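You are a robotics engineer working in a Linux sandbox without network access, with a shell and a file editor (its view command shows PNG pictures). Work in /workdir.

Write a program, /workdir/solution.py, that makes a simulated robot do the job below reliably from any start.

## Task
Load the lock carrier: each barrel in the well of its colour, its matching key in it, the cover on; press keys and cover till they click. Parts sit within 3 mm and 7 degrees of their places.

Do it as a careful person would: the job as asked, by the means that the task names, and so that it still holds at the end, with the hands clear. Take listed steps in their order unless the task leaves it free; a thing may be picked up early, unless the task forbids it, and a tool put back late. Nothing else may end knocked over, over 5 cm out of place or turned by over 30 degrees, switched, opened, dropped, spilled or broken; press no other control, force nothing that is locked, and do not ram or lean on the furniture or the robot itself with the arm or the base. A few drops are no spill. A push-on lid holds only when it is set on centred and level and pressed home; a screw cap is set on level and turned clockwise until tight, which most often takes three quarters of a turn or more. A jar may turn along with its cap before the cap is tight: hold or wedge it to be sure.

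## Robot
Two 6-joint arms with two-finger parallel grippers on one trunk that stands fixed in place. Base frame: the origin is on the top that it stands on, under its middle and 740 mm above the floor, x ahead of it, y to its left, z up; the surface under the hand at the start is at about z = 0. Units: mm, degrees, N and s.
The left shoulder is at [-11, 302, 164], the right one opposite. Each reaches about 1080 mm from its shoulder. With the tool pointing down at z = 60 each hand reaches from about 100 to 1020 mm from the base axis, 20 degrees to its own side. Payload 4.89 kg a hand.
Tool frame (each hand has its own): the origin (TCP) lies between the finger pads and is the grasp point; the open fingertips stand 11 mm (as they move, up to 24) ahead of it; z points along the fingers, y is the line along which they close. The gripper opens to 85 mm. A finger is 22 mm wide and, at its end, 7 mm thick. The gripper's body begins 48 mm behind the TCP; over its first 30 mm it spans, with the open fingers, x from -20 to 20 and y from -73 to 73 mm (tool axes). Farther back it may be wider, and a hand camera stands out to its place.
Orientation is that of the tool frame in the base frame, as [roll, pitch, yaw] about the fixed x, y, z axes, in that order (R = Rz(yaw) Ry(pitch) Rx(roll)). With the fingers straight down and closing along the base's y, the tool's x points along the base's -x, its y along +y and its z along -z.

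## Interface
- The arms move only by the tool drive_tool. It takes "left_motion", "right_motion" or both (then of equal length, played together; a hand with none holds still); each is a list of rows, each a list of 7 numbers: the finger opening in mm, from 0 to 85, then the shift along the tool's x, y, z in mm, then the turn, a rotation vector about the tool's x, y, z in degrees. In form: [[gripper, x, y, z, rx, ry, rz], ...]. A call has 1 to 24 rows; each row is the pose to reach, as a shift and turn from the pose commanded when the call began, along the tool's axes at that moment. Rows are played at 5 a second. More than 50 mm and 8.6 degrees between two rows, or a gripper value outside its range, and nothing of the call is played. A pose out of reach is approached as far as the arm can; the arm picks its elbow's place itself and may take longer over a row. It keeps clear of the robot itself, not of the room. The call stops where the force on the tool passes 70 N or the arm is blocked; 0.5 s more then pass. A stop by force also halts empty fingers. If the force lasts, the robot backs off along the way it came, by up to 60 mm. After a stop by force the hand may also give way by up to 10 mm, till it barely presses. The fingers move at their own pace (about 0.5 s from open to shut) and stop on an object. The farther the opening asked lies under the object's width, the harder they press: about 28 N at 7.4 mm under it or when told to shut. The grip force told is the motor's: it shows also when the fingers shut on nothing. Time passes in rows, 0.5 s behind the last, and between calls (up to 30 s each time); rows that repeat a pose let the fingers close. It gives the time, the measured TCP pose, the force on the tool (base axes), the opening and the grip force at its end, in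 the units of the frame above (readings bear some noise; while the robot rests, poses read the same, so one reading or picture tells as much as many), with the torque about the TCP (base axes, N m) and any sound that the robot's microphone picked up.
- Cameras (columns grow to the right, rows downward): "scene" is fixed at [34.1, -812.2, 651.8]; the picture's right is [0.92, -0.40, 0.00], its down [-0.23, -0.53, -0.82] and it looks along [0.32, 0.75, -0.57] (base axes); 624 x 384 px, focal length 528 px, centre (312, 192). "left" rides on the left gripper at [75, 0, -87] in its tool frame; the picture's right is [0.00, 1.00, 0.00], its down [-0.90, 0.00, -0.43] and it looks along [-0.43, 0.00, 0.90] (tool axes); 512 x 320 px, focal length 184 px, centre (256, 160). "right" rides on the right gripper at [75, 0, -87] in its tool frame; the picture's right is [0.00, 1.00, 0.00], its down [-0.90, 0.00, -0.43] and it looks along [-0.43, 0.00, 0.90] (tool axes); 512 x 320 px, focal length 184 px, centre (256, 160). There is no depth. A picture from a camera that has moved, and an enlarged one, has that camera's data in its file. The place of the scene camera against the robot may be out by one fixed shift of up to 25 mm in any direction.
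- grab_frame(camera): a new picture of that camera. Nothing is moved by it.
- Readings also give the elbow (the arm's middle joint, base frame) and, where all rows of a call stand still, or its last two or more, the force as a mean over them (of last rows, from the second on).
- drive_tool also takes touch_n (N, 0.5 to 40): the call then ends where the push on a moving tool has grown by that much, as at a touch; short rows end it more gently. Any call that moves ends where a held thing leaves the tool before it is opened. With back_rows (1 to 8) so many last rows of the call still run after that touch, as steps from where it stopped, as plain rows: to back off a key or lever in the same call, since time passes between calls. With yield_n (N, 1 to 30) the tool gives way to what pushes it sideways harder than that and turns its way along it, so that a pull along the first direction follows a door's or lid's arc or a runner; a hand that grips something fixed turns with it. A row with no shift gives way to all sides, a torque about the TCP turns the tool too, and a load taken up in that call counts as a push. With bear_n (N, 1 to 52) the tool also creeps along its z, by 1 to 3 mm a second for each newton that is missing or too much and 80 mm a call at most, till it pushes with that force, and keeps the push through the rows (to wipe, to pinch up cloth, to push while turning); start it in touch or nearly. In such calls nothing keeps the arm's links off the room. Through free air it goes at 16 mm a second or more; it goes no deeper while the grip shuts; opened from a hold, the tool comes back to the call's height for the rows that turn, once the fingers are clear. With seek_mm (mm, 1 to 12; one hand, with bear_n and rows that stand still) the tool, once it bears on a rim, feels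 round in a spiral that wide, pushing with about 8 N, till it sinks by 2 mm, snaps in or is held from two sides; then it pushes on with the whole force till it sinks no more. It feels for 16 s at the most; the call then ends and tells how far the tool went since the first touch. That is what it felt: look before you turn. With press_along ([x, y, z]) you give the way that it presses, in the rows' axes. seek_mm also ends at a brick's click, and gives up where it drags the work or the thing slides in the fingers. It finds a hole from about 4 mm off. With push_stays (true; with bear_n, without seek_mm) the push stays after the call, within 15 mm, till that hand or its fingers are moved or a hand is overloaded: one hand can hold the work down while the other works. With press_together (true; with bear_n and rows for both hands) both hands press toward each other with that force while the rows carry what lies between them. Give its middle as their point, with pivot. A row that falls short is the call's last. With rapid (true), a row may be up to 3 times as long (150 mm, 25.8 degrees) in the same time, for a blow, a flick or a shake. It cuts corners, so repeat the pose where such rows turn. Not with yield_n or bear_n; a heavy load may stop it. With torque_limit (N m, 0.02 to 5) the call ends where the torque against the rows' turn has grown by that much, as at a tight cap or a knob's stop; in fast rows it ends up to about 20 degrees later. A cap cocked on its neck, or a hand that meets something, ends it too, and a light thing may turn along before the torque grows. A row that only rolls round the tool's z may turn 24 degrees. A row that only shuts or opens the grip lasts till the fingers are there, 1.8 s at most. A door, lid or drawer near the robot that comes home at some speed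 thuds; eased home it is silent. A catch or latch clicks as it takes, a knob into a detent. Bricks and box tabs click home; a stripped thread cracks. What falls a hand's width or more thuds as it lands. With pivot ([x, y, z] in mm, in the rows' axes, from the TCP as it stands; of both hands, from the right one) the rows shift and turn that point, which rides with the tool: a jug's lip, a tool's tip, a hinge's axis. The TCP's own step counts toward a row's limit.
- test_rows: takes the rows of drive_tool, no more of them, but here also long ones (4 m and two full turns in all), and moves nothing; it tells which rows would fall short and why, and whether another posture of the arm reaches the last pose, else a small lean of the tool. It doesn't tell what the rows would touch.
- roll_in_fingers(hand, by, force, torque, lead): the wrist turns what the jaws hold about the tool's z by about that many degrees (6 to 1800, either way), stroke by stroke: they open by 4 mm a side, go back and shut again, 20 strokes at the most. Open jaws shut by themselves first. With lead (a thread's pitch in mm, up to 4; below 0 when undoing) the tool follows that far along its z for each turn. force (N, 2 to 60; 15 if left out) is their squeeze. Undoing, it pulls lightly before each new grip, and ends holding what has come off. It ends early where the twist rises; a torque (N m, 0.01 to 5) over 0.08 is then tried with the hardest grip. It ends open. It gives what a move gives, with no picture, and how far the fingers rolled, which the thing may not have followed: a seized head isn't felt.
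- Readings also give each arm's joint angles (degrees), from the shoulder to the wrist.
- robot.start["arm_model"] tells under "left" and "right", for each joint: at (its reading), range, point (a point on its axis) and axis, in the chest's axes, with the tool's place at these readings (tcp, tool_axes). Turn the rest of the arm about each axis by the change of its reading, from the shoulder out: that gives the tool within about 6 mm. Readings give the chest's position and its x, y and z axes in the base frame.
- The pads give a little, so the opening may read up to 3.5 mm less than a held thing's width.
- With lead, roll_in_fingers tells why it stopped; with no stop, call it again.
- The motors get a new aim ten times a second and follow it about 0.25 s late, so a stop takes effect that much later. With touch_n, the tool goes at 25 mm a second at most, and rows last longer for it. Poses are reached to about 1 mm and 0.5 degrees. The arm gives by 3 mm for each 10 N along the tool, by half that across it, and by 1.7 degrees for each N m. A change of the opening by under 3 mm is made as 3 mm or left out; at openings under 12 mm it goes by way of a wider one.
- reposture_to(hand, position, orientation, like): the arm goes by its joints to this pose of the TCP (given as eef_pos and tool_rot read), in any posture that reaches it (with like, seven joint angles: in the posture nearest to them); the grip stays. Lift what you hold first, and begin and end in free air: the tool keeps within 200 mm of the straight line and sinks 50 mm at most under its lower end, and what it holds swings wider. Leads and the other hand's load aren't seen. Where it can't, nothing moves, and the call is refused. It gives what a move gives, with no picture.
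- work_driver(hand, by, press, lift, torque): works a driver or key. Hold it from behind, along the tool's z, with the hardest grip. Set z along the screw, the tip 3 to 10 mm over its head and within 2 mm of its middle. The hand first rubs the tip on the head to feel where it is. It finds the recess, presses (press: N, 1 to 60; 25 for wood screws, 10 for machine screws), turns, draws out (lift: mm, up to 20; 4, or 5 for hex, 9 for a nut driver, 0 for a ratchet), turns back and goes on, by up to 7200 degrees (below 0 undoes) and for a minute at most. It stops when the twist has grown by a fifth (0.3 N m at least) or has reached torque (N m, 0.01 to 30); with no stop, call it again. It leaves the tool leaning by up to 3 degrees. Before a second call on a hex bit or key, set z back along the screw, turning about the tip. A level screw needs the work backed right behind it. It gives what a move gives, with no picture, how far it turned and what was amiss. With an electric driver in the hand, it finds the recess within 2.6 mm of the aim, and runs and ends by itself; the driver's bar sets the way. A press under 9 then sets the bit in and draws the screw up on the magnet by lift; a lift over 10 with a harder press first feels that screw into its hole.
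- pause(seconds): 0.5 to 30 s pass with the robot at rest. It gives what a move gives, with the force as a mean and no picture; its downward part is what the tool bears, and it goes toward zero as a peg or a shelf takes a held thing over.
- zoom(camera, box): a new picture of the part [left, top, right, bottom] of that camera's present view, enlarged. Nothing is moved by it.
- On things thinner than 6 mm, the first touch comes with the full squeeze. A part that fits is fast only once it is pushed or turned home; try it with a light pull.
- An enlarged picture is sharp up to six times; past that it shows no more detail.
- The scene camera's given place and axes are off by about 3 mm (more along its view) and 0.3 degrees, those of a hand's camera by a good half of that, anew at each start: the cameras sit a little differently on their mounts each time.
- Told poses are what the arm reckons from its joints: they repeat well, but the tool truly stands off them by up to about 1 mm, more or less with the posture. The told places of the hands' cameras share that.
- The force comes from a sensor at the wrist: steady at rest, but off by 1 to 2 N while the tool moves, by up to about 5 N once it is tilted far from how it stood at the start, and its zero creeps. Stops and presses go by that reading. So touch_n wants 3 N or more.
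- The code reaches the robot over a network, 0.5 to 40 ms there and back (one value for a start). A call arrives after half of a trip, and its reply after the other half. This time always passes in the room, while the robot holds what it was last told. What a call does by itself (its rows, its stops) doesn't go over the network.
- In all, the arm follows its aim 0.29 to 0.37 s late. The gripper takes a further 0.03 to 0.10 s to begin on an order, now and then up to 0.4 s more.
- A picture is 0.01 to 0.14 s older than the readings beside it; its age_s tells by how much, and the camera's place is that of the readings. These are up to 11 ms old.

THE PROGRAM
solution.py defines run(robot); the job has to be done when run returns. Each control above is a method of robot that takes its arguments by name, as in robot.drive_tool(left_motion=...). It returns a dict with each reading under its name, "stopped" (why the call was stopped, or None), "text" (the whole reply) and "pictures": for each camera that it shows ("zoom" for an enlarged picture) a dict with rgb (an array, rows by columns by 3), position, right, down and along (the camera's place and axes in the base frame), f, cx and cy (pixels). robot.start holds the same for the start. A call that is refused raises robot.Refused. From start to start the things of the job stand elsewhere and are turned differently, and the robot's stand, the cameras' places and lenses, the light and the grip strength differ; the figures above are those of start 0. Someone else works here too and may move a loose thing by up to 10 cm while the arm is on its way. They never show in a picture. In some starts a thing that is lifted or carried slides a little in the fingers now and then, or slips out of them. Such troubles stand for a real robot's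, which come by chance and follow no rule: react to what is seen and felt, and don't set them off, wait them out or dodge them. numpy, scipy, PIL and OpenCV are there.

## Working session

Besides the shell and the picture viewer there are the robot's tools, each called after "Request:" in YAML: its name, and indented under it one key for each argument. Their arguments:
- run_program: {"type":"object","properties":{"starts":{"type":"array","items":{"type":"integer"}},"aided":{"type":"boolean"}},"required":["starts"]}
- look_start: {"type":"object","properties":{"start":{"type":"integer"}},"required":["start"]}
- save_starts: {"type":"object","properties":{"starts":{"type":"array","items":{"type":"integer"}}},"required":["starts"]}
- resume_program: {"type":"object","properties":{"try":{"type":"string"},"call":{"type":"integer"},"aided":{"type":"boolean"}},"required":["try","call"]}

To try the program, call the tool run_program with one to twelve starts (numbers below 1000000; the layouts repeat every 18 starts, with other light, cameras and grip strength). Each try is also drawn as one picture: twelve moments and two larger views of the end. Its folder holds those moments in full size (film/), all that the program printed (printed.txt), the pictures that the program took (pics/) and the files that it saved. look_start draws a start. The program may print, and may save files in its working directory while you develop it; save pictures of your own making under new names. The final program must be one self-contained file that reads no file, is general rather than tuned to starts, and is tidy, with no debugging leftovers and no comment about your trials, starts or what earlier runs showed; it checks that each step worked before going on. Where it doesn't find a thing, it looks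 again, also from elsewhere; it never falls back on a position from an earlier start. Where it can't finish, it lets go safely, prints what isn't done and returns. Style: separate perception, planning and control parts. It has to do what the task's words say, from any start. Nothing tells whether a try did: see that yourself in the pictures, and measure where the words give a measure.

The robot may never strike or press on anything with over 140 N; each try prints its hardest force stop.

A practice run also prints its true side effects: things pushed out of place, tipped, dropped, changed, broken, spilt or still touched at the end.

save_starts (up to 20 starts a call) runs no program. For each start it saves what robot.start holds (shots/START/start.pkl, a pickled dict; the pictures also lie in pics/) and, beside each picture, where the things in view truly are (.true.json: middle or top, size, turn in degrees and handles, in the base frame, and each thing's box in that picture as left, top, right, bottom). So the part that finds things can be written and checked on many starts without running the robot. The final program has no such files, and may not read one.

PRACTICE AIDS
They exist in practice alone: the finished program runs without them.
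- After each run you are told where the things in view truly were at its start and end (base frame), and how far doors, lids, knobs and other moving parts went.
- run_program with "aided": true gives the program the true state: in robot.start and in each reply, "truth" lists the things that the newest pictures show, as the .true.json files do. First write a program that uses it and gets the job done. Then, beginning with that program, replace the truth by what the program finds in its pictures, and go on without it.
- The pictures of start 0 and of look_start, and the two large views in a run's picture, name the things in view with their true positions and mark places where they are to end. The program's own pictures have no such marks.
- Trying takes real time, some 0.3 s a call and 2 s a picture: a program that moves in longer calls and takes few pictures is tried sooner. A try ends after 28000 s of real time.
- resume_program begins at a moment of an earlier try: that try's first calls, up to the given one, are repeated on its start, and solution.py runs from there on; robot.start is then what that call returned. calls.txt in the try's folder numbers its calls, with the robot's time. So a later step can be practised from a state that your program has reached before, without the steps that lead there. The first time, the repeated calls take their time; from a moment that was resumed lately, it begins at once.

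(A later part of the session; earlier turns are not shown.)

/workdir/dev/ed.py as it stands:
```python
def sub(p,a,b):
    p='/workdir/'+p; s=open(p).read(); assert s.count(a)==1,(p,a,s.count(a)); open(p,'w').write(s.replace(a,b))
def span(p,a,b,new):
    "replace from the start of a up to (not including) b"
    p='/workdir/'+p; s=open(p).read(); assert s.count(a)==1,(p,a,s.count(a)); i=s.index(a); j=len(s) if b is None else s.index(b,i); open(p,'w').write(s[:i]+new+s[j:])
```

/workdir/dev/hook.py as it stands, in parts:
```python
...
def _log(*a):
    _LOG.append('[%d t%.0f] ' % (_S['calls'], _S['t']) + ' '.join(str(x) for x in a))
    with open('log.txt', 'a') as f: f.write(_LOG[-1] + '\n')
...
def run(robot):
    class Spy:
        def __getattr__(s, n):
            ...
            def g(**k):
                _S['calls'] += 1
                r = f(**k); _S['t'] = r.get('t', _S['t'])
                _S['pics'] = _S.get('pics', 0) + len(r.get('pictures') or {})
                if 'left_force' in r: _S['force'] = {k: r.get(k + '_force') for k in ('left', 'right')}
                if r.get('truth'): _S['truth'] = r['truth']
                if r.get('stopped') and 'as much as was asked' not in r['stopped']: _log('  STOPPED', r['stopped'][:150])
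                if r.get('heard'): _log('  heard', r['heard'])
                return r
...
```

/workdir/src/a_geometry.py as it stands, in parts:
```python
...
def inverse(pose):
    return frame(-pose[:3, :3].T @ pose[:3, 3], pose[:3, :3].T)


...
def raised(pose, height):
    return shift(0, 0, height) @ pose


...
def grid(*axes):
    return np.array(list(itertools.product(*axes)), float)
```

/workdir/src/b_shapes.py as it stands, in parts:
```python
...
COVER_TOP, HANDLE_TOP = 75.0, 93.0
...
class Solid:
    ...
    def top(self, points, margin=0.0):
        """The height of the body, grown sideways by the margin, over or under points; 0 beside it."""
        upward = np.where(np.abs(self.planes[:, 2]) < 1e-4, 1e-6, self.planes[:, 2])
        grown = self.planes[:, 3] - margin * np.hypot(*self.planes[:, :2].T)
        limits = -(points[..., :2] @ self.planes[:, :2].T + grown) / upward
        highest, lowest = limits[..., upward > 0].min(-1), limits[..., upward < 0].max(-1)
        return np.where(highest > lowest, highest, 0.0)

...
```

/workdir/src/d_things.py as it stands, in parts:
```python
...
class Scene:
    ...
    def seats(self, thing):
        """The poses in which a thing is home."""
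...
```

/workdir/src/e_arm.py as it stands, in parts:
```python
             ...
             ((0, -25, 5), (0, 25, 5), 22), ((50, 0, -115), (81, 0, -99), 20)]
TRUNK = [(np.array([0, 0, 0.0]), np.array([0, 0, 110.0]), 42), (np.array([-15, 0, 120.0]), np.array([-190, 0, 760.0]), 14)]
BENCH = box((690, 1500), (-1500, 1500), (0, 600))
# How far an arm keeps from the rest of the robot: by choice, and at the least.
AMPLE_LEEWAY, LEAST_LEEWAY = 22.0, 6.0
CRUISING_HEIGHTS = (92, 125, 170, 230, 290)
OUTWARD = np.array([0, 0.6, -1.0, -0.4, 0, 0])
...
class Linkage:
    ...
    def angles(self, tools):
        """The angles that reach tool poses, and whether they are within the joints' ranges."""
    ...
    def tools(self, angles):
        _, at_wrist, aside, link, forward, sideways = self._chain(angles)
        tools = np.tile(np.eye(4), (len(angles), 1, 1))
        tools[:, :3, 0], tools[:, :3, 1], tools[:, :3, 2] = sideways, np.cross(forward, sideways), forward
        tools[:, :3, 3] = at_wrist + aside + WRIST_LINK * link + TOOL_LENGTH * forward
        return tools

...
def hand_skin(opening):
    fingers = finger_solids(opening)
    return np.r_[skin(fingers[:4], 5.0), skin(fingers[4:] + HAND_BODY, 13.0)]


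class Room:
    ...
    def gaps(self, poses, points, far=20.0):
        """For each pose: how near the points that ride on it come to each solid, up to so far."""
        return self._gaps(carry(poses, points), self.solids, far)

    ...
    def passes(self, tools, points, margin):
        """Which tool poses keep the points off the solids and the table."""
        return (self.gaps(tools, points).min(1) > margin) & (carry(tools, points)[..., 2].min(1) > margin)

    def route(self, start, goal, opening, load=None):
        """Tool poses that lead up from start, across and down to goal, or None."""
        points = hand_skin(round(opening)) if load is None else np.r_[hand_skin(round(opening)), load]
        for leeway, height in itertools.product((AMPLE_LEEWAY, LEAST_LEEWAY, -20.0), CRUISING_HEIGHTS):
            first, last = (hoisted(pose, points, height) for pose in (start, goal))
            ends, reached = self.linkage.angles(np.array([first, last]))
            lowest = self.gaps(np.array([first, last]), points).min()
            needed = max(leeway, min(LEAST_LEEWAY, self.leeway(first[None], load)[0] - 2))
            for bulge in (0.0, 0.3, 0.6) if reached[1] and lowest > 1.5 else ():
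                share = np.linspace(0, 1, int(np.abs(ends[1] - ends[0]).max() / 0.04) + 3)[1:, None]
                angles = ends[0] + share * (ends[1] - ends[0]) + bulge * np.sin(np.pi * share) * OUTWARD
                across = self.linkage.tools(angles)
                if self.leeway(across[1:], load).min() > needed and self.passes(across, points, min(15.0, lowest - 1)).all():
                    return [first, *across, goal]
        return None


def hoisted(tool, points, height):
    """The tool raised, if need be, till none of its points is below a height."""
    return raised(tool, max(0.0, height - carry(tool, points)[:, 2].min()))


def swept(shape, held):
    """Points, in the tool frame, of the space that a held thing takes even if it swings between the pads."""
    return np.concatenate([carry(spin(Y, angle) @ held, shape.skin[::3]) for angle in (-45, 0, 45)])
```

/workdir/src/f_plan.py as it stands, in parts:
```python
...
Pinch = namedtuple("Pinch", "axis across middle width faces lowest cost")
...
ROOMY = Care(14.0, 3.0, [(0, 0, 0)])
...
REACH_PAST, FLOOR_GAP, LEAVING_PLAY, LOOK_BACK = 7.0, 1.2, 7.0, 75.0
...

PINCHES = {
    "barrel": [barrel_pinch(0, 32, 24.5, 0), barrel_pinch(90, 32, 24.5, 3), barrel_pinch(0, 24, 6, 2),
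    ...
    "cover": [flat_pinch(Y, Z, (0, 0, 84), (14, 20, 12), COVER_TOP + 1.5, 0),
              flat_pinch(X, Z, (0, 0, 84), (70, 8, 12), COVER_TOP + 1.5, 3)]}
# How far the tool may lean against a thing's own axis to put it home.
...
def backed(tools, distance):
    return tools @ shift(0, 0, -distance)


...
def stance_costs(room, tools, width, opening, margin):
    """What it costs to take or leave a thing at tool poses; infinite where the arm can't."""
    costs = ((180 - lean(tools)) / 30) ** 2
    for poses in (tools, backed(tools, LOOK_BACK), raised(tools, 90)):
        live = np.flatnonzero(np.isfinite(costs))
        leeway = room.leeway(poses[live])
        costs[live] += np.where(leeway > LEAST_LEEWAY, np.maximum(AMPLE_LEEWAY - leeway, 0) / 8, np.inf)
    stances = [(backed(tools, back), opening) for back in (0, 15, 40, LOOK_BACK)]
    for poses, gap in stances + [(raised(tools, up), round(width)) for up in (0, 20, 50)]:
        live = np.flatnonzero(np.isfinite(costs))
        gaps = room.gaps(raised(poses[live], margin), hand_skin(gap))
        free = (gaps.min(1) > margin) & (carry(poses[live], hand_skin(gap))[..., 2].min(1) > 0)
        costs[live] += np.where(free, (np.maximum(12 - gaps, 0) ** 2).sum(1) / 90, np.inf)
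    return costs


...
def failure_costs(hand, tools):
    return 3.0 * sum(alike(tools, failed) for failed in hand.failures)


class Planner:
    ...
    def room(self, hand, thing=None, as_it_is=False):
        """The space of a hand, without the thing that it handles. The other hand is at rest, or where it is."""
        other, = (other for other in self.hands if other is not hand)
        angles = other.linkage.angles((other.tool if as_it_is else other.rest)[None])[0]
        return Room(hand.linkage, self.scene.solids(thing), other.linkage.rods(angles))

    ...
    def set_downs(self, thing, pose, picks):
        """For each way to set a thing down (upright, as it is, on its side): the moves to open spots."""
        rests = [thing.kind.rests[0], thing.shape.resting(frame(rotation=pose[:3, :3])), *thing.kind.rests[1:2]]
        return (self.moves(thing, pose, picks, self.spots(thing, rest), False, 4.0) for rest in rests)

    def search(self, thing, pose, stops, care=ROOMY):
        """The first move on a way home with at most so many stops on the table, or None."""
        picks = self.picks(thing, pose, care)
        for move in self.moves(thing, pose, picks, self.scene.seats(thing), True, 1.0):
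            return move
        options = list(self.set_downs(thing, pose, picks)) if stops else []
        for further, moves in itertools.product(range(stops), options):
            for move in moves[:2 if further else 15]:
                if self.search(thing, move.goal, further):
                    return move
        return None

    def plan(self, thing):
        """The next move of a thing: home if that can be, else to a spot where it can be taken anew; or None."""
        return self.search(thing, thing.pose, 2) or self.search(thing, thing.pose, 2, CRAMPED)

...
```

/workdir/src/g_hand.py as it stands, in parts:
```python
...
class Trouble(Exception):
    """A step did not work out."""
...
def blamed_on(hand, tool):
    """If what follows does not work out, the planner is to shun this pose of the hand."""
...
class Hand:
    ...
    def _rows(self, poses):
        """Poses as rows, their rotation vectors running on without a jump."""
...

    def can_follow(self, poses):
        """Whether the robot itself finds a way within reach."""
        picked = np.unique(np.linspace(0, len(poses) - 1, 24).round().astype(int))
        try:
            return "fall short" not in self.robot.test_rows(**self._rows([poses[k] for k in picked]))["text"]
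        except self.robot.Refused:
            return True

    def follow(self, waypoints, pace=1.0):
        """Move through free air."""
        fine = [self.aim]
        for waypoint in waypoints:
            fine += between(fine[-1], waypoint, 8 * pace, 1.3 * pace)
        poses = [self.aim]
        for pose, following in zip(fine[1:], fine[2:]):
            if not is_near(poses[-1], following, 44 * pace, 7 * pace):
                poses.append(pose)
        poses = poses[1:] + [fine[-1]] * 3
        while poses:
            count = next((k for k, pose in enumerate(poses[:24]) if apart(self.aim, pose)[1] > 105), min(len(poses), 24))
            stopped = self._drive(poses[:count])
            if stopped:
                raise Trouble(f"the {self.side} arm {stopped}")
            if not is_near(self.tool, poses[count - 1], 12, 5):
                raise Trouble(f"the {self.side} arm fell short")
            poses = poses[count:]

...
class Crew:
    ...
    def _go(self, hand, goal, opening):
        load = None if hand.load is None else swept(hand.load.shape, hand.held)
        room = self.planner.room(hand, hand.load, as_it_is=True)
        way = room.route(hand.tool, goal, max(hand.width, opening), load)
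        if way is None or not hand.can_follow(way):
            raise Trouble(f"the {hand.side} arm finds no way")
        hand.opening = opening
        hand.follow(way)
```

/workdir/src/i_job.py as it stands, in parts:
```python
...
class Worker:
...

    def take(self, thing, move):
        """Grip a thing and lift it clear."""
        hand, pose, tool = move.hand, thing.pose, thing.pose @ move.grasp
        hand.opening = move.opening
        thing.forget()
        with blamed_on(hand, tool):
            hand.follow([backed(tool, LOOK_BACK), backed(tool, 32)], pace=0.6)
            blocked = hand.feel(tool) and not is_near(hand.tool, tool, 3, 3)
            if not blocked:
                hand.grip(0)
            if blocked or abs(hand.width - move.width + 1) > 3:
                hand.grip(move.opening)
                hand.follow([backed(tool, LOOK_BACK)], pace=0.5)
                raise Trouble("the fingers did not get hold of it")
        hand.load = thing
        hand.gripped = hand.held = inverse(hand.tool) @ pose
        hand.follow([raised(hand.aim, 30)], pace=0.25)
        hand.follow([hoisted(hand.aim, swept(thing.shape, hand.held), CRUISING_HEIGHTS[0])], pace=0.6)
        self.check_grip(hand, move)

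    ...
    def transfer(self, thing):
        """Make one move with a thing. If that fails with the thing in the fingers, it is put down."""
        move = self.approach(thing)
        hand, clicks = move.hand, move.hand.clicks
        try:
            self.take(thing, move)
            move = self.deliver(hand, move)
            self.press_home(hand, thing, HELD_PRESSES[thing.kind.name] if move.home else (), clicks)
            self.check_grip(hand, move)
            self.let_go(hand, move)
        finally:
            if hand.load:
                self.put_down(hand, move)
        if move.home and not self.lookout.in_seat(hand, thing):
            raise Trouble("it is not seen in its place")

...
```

View /workdir/runs/018_start0/film.png

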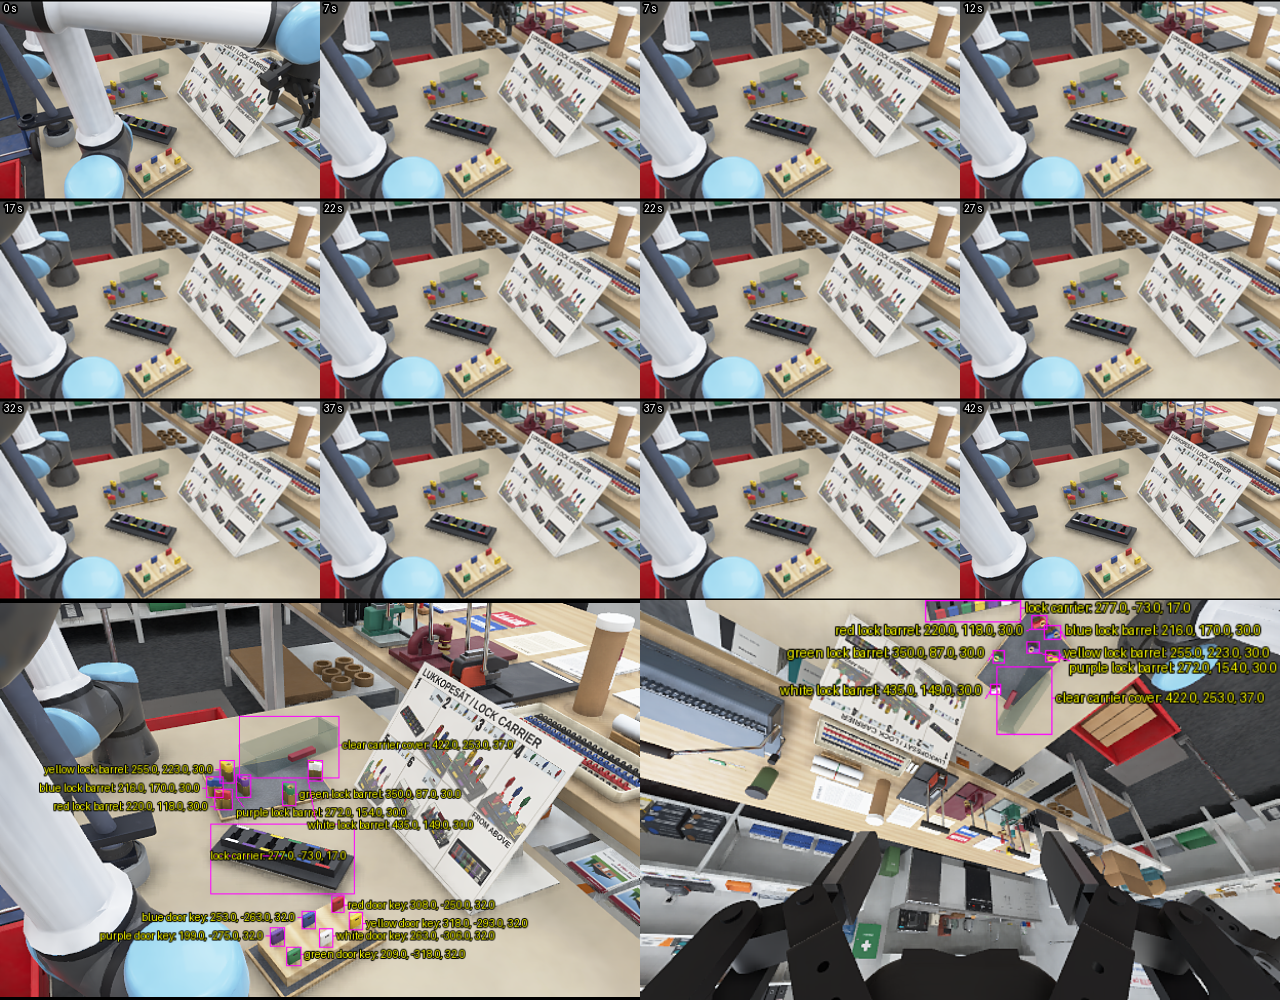

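```bash
cd /workdir; python - <<'E'
exec(open('dev/ed.py').read())
sub('src/e_arm.py','AMPLE_LEEWAY, LEAST_LEEWAY = 22.0, 6.0','AMPLE_LEEWAY, LEAST_LEEWAY = 32.0, 15.0')
sub('src/e_arm.py','np.array([0, 0, 110.0]), 42)','np.array([0, 0, 110.0]), 34)')
span('src/e_arm.py','    def route(self, start, goal','def hoisted(','''    def routes(self, start, goal, opening, load=None):
        """Lists of tool poses that lead up from start, across and down to goal; the roomy and low ones first."""
        points = hand_skin(round(opening)) if load is None else np.r_[hand_skin(round(opening)), load]
        tight = []
        for height in CRUISING_HEIGHTS:
            hoists = np.array([hoisted(pose, points, height) for pose in (start, goal)])
            ends, reached = self.linkage.angles(hoists)
            lowest, leeway_at_start = self.gaps(hoists, points).min(), self.leeway(hoists, load)[0]
            for bulge in (0.0, 0.3, 0.6) if reached[1] and lowest > 1.5 else ():
                share = np.linspace(0, 1, int(np.abs(ends[1] - ends[0]).max() / 0.04) + 3)[1:, None]
                across = self.linkage.tools(ends[0] + share * (ends[1] - ends[0]) + bulge * np.sin(np.pi * share) * OUTWARD)
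                leeway = self.leeway(across[1:], load).min()
                if leeway > min(LEAST_LEEWAY, leeway_at_start - 2) and self.passes(across, points, min(15.0, lowest - 1)).all():
                    if leeway > AMPLE_LEEWAY:
                        yield [hoists[0], *across, goal]
                    else:
                        tight.append([hoists[0], *across, goal])
        yield from tight


''')
sub('src/f_plan.py','np.maximum(AMPLE_LEEWAY - leeway, 0) / 8','np.maximum(AMPLE_LEEWAY - leeway, 0) / 12')
sub('src/f_plan.py','return 3.0 * sum(alike','return 6.0 * sum(alike')
sub('src/f_plan.py','''PINCHES = {''','''def wall_pinch(x, side):
    """Across a long wall of the cover, from its rim to its top."""
    faces = [grid(x + np.arange(-12, 13, 3), [27.5 * side], [z]) for z in (0, COVER_TOP)]
    return Pinch(Z, Y, np.array([x, 19 * side, COVER_TOP / 2]), COVER_TOP, faces, -np.inf, 12 + abs(x) / 20)


PINCHES = {''')
sub('src/f_plan.py','''(70, 8, 12), COVER_TOP + 1.5, 3)]}''','''(70, 8, 12), COVER_TOP + 1.5, 3),
              *(wall_pinch(x, side) for x, side in grid((-90, -55, 55, 90), (-1, 1)))]}''')
span('src/f_plan.py','    def search(self','    def plan(self','''    def carrying(self, thing, pose, move):
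        """The routes by which a move can take a thing from a pose to its goal."""
        load = swept(thing.shape, inverse(move.grasp))
        return self.room(move.hand, thing).routes(pose @ move.grasp, move.goal @ move.grasp, move.width, load)

    def search(self, thing, pose, stops, care=ROOMY):
        """The first move on a way home with at most so many stops on the table, or None."""
        picks = self.picks(thing, pose, care)
        for move in self.moves(thing, pose, picks, self.scene.seats(thing), True, 1.0)[:12]:
            if any(self.carrying(thing, pose, move)):
                return move
        options = list(self.set_downs(thing, pose, picks)) if stops else []
        for further, moves in itertools.product(range(stops), options):
            for move in moves[:2 if further else 15]:
                if self.search(thing, move.goal, further) and any(self.carrying(thing, pose, move)):
                    return move
        return None

''')
span('src/g_hand.py','    def can_follow(self, poses):','    def follow(self','''    def can_follow(self, *legs):
        """Whether the robot itself finds a way within reach that is made up of these lists of poses."""
        rows = [leg[k] for leg in legs for k in np.unique(np.linspace(0, len(leg) - 1, 26 - 2 * len(legs)).round().astype(int))]
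        try:
            return "fall short" not in self.robot.test_rows(**self._rows(rows))["text"]
        except self.robot.Refused:
            return True

''')
span('src/g_hand.py','    def can_follow(self, *legs):','    def follow(self','''    def can_follow(self, poses, lead_in=()):
        """Whether the robot itself finds a way within reach, with a few poses that come before it."""
        picked = np.unique(np.linspace(0, len(poses) - 1, 24 - len(lead_in)).round().astype(int))
        try:
            return "fall short" not in self.robot.test_rows(**self._rows([*lead_in, *(poses[k] for k in picked)]))["text"]
        except self.robot.Refused:
            return True

    def choose(self, routes, lead_in=()):
        """The first of some routes that is within reach."""
        for route in itertools.islice(routes, 8):
            if self.can_follow(route, lead_in):
                return route
        raise Trouble(f"the {self.side} arm finds no way")

''')
span('src/g_hand.py','        way = room.route(',"        hand.opening = opening\n        hand.follow(way)",'''        way = hand.choose(room.routes(hand.tool, goal, max(hand.width, opening), load))
''')
sub('src/i_job.py','''    def take(self, thing, move):''','''    def rehearse(self, thing, move):
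        """Ask the robot, before the thing is touched, whether the whole move is within reach."""
        hand, tool = move.hand, thing.pose @ move.grasp
        with blamed_on(hand, tool):
            hand.choose([[backed(tool, LOOK_BACK), tool, raised(tool, 30), raised(tool, 70)]])
        with blamed_on(hand, move.goal @ move.grasp):
            hand.choose(self.planner.carrying(thing, thing.pose, move), [tool])

    def take(self, thing, move):''')
sub('src/i_job.py','''        hand, clicks = move.hand, move.hand.clicks
        try:''','''        self.rehearse(thing, move)
        hand, clicks = move.hand, move.hand.clicks
        try:''')
sub('dev/hook.py',"""                if r.get('heard'):""","""                if n == 'test_rows' and 'fall short' in r['text']: _log('  test_rows', r['text'][:170])
                if r.get('heard'):""")
E
sh dev/build.sh hook; ls runs | tail -8; (OMP_NUM_THREADS=1 python dev/p6.py runs/017_start11/scene.pkl runs/017_start1/scene.pkl runs/017_start0/scene.pkl > /tmp/a.txt 2>&1 & OMP_NUM_THREADS=1 python dev/p6.py runs/017_start4/scene.pkl runs/017_start5/scene.pkl runs/017_start10/scene.pkl > /tmp/b.txt 2>&1; wait); cat /tmp/a.txt /tmp/b.txt
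```

```text
2191 solution.py
016_start3
017_start0
017_start1
017_start10
017_start11
017_start4
017_start5
018_start0
runs/017_start11/scene.pkl l c3.6 w17 H t0 | l c6.1 w33 H t0 | l c6.0 w33 H t0 | l c5.8 w33 H t0 | l c6.0 w33 H t0 | l c5.7 w33 H t0 | l c3.4 w22 H t0 | l c3.6 w22 H t0 | l c3.4 w22 H t0 | l c3.4 w22 H t0 | l c3.5 w22 H t0 | l c3.6 w22 H t0 | l c18.0 w75 [249, 168, 37] t90 (11s) > l c12.2 w70 H t15
runs/017_start1/scene.pkl l c2.6 w17 H t0 | l c7.4 w17 H t0 | l c6.9 w33 H t0 | l c6.0 w33 H t0 | l c7.2 w17 H t0 | l c5.6 w33 H t0 | l c3.7 w22 H t0 | l c3.8 w22 H t0 | l c3.9 w22 H t0 | l c3.6 w22 H t0 | l c3.5 w22 H t0 | l c3.6 w22 H t0 | l c10.5 w70 [300, 360, 0] t45 (16s) > l c2.2 w14 H t0
runs/017_start0/scene.pkl l c3.8 w17 H t0 | l c6.2 w33 H t0 | l c5.7 w33 H t0 | l c5.8 w33 H t0 | l c5.8 w33 H t0 | l c6.4 w33 H t0 | l c3.3 w22 H t0 | l c3.5 w22 H t0 | l c3.4 w22 H t0 | l c3.5 w22 H t0 | l c3.4 w22 H t0 | l c3.7 w22 H t0 | l c10.1 w70 [420, 330, 0] t45 (18s) > l c1.9 w14 H t0
runs/017_start4/scene.pkl l c3.5 w17 H t0 | l c6.1 w33 H t0 | l c6.8 w33 H t0 | l c13.1 w33 [450, 60, 0] t45 (19s) > l c6.1 w33 H t0 | l c6.3 w33 H t0 | l c6.3 w33 H t0 | l c3.5 w22 H t0 | l c3.8 w22 H t0 | l c3.6 w22 H t0 | l c3.6 w22 H t0 | l c3.5 w22 H t0 | l c4.0 w22 H t0 | l c10.1 w70 [390, 300, 0] t45 (15s) > l c2.2 w14 H t0
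runs/017_start5/scene.pkl l c3.0 w17 H t0 | l c16.8 w33 [360, -60, 0] t45 (15s) > l c6.1 w33 H t0 | l c7.1 w33 H t0 | l c6.7 w33 H t0 | l c7.0 w33 [206, 160, 16] t90 (30s) > r c17.2 w33 [300, 180, 9] t45 (17s) > l c6.2 w33 H t0 | l c6.0 w33 H t0 | l c3.7 w22 H t0 | l c3.8 w22 H t0 | l c3.7 w22 H t0 | l c3.7 w22 H t0 | l c3.8 w22 H t0 | l c3.9 w22 H t0 | l c12.1 w70 H t15
runs/017_start10/scene.pkl l c2.7 w17 H t0 | l c6.4 w33 H t0 | l c5.7 w33 H t0 | l c5.9 w33 H t0 | l c5.9 w33 H t0 | l c6.6 w33 H t0 | l c3.7 w22 H t0 | l c4.0 w22 H t0 | l c6.7 w22 H t15 | l c3.7 w22 H t0 | l c3.7 w22 H t0 | l c3.8 w22 H t0 | l c1.9 w14 H t0
```

```bash
cd /workdir; grep -n "cover\|TROUBLE\|SLID" runs/017_start5/log.txt | tail -40 | cut -c1-190; grep -c . runs/017_start5/calls.txt; grep -n "plan cover" -A14 runs/017_start5/log.txt | head -50 | cut -c1-170
```

```text
15:[29 t31] visited (340, -60, 0) board None leaflet [462.0, -31.0] missing ['red barrel', 'green barrel', 'yellow barrel', 'purple barrel', 'white barrel', 'green key', 'white key', 'cover'
26:[40 t58]   place cover 0.64 [381.4, 311.6, 37.0] yaw 169 lean 90 seat -
173:[250 t569]   held white barrel 0.73 SLID [0.3, -0.5, 1.9, 0.1, -0.0, 0.3]
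225:[318 t678]   held green key 0.81 SLID [-1.2, 0.2, 4.9, -0.2, 0.6, -0.3]
243:[341 t712]   held yellow key 0.73 SLID [-0.2, 0.4, 3.1, -0.2, 2.5, 0.1]
266:[368 t751]   held purple key 0.84 SLID [-0.1, 0.2, 2.4, -0.1, 1.7, -0.0]
293:[399 t799] plan cover left cost 13.8 w 70 home True tilt-in-thing 15 goal [276.0, 36.0, 16.0] tool lean 15 cpu 0.2
295:[406 t813]   place cover 0.64 [382.0, 310.9, 37.0] yaw 170 lean 90 seat -
296:[406 t813] plan cover left cost 10.1 w 70 home True tilt-in-thing 15 goal [276.0, 36.0, 16.0] tool lean 15 cpu 0.1
300:[411 t826] TROUBLE the left arm stopped in row 6 (left hand): the held thing left the tool; the commanded pose is now the measured one
302:[416 t831]   place cover 0.79 [417.7, 482.2, 28.0] yaw -11 lean 90 seat -
304:[417 t831] plan cover left cost 10.9 w 70 home False tilt-in-thing 45 goal [390.0, 390.0, 0.0] tool lean 45 cpu 10.4
306:[421 t847]   place cover 0.80 [418.3, 482.3, 28.0] yaw -10 lean 90 seat -
307:[421 t847] plan cover left cost 8.9 w 70 home False tilt-in-thing 45 goal [390.0, 390.0, 0.0] tool lean 45 cpu 10.3
310:[429 t872]   held cover 0.44  [0.3, 0.3, 0.4, 0.0, 0.2, -0.0]
313:[431 t875]   held cover 0.57  [0.4, 0.3, 0.3, 0.0, 0.0, -0.0]
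318:[436 t884] plan cover left cost 2.2 w 14 home True tilt-in-thing 0 goal [276.0, 36.0, 16.0] tool lean 0 cpu 0.5
320:[440 t889]   place cover 0.79 [389.9, 390.1, 46.5] yaw 150 lean 0 seat -
322:[441 t889]   place cover 0.80 [390.0, 390.1, 46.5] yaw 150 lean 0 seat -
323:[441 t889] plan cover left cost -0.0 w 14 home True tilt-in-thing 0 goal [276.0, 36.0, 16.0] tool lean 0 cpu 0.4
326:[450 t907]   held cover 0.57  [0.1, 0.2, -0.2, -0.0, -0.2, 0.1]
329:[453 t910]   held cover 0.49  [0.2, 0.2, -0.2, -0.0, -0.1, -0.2]
338:[462 t923]   place cover 0.77 [275.8, 35.8, 63.5] yaw -164 lean 0 seat [-0.1, 0.2, 1.0, -0.1, -0.0, 0.2]
465
293:[399 t799] plan cover left cost 13.8 w 70 home True tilt-in-thing 15 goal [276.0, 36.0, 16.0] tool lean 15 cpu 0.2
294-[406 t813]       recognise error [-0.0, -0.1, -0.0] lean 90/90
295-[406 t813]   place cover 0.64 [382.0, 310.9, 37.0] yaw 170 lean 90 seat -
296:[406 t813] plan cover left cost 10.1 w 70 home True tilt-in-thing 15 goal [276.0, 36.0, 16.0] tool lean 15 cpu 0.1
297-[408 t821]   feel False off [-0.0, -0.3, -0.2] rot [-0.1, -0.1, -0.0] f [-0.5, 1.9, 3.5] w 84.8 clicks 0
298-[409 t823]   grip 0 w 70.0 moved [-0.1, -0.1, -0.0] f [-0.6, 1.6, 4.0]
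299-[411 t826]   STOPPED stopped in row 6 (left hand): the held thing left the tool; the commanded pose is now the measured one
300-[411 t826] TROUBLE the left arm stopped in row 6 (left hand): the held thing left the tool; the commanded pose is now the measured one
301-[416 t831]       recognise error [-0.3, 0.2, -0.0] lean 90/90
302-[416 t831]   place cover 0.79 [417.7, 482.2, 28.0] yaw -11 lean 90 seat -
303-[417 t831] visited (np.float64(390.7), np.float64(358.9), 0) board [270.2, 232.6, 4.5] yaw 90 lean 0 leaflet [462.0, -31.0] missing []
304:[417 t831] plan cover left cost 10.9 w 70 home False tilt-in-thing 45 goal [390.0, 390.0, 0.0] tool lean 45 cpu 10.4
305-[421 t847]       recognise error [0.3, 0.3, 0.0] lean 90/90
306-[421 t847]   place cover 0.80 [418.3, 482.3, 28.0] yaw -10 lean 90 seat -
307:[421 t847] plan cover left cost 8.9 w 70 home False tilt-in-thing 45 goal [390.0, 390.0, 0.0] tool lean 45 cpu 10.3
308-[423 t862]   feel False off [0.4, 0.2, -0.4] rot [0.1, -0.1, 0.0] f [-1.5, -1.0, -3.3] w 85.2 clicks 0
309-[424 t864]   grip 0 w 70.0 moved [0.2, -0.1, 0.1] f [-1.3, -1.6, -3.2]
310-[429 t872]   held cover 0.44  [0.3, 0.3, 0.4, 0.0, 0.2, -0.0]
311-[429 t872]       fit_held error [-0.3, -0.6, -0.1] lean 0/0
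312-[429 t872]   onward left cost 2.4 w 70 home False tilt-in-thing 45 goal [390.0, 390.0, 0.0] tool lean 45
313-[431 t875]   held cover 0.57  [0.4, 0.3, 0.3, 0.0, 0.0, -0.0]
314-[431 t875]       fit_held error [-0.6, -0.1, -0.3] lean 0/1
315-[431 t875]   onward left cost 2.3 w 70 home False tilt-in-thing 45 goal [390.0, 390.0, 0.0] tool lean 45
316-[433 t879]   feel True off [-0.1, 0.2, 5.9] rot [0.2, 0.1, -0.1] f [0.0, 1.8, 3.2] w 70.0 clicks 0
317-[434 t880]   grip 77 w 77.5 moved [0.0, 0.0, 0.0] f [-0.3, 1.4, 2.6]
318:[436 t884] plan cover left cost 2.2 w 14 home True tilt-in-thing 0 goal [276.0, 36.0, 16.0] tool lean 0 cpu 0.5
319-[440 t889]       recognise error [-0.1, 0.1, -0.5] lean 0/0
320-[440 t889]   place cover 0.79 [389.9, 390.1, 46.5] yaw 150 lean 0 seat -
321-[441 t889]       recognise error [-0.0, 0.1, -0.5] lean 0/0
322-[441 t889]   place cover 0.80 [390.0, 390.1, 46.5] yaw 150 lean 0 seat -
323:[441 t889] plan cover left cost -0.0 w 14 home True tilt-in-thing 0 goal [276.0, 36.0, 16.0] tool lean 0 cpu 0.4
324-[443 t895]   feel False off [0.4, 0.1, -0.0] rot [0.1, -0.2, -0.1] f [0.4, -0.6, -0.6] w 28.5 clicks 0
325-[444 t897]   grip 0 w 14.0 moved [0.2, -0.0, -0.1] f [-0.6, -0.3, -0.3]
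326-[450 t907]   held cover 0.57  [0.1, 0.2, -0.2, -0.0, -0.2, 0.1]
327-[450 t907]       fit_held error [-0.2, -0.5, 0.3] lean 0/0
328-[451 t907]   onward left cost 0.2 w 14 home True tilt-in-thing 0 goal [276.0, 36.0, 16.0] tool lean 0
329-[453 t910]   held cover 0.49  [0.2, 0.2, -0.2, -0.0, -0.1, -0.2]
330-[453 t910]       fit_held error [0.2, -0.4, 0.0] lean 0/0
331-[454 t910]   onward left cost 0.1 w 14 home True tilt-in-thing 0 goal [276.0, 36.0, 16.0] tool lean 0
332-[456 t914]   feel True off [0.4, -0.4, 7.9] rot [0.2, 0.1, -0.1] f [0.1, -0.8, -1.4] w 14.0 clicks 0
333-[457 t916]   press 14 {} moved [0.2, 0.0, -0.5] f [0.8, 0.9, 12.4] clicks 0
334-[458 t918]   heard snap
335-[458 t918]   press 24 {} moved [0.5, 0.3, -1.5] f [0.2, 4.1, 21.4] clicks 1
336-[459 t920]   grip 21 w 21.5 moved [0.3, 0.3, -1.0] f [0.2, -0.5, -0.2]
337-[462 t923]       fit_seated error [-0.2, -0.2, 0.5] lean 0/0
```

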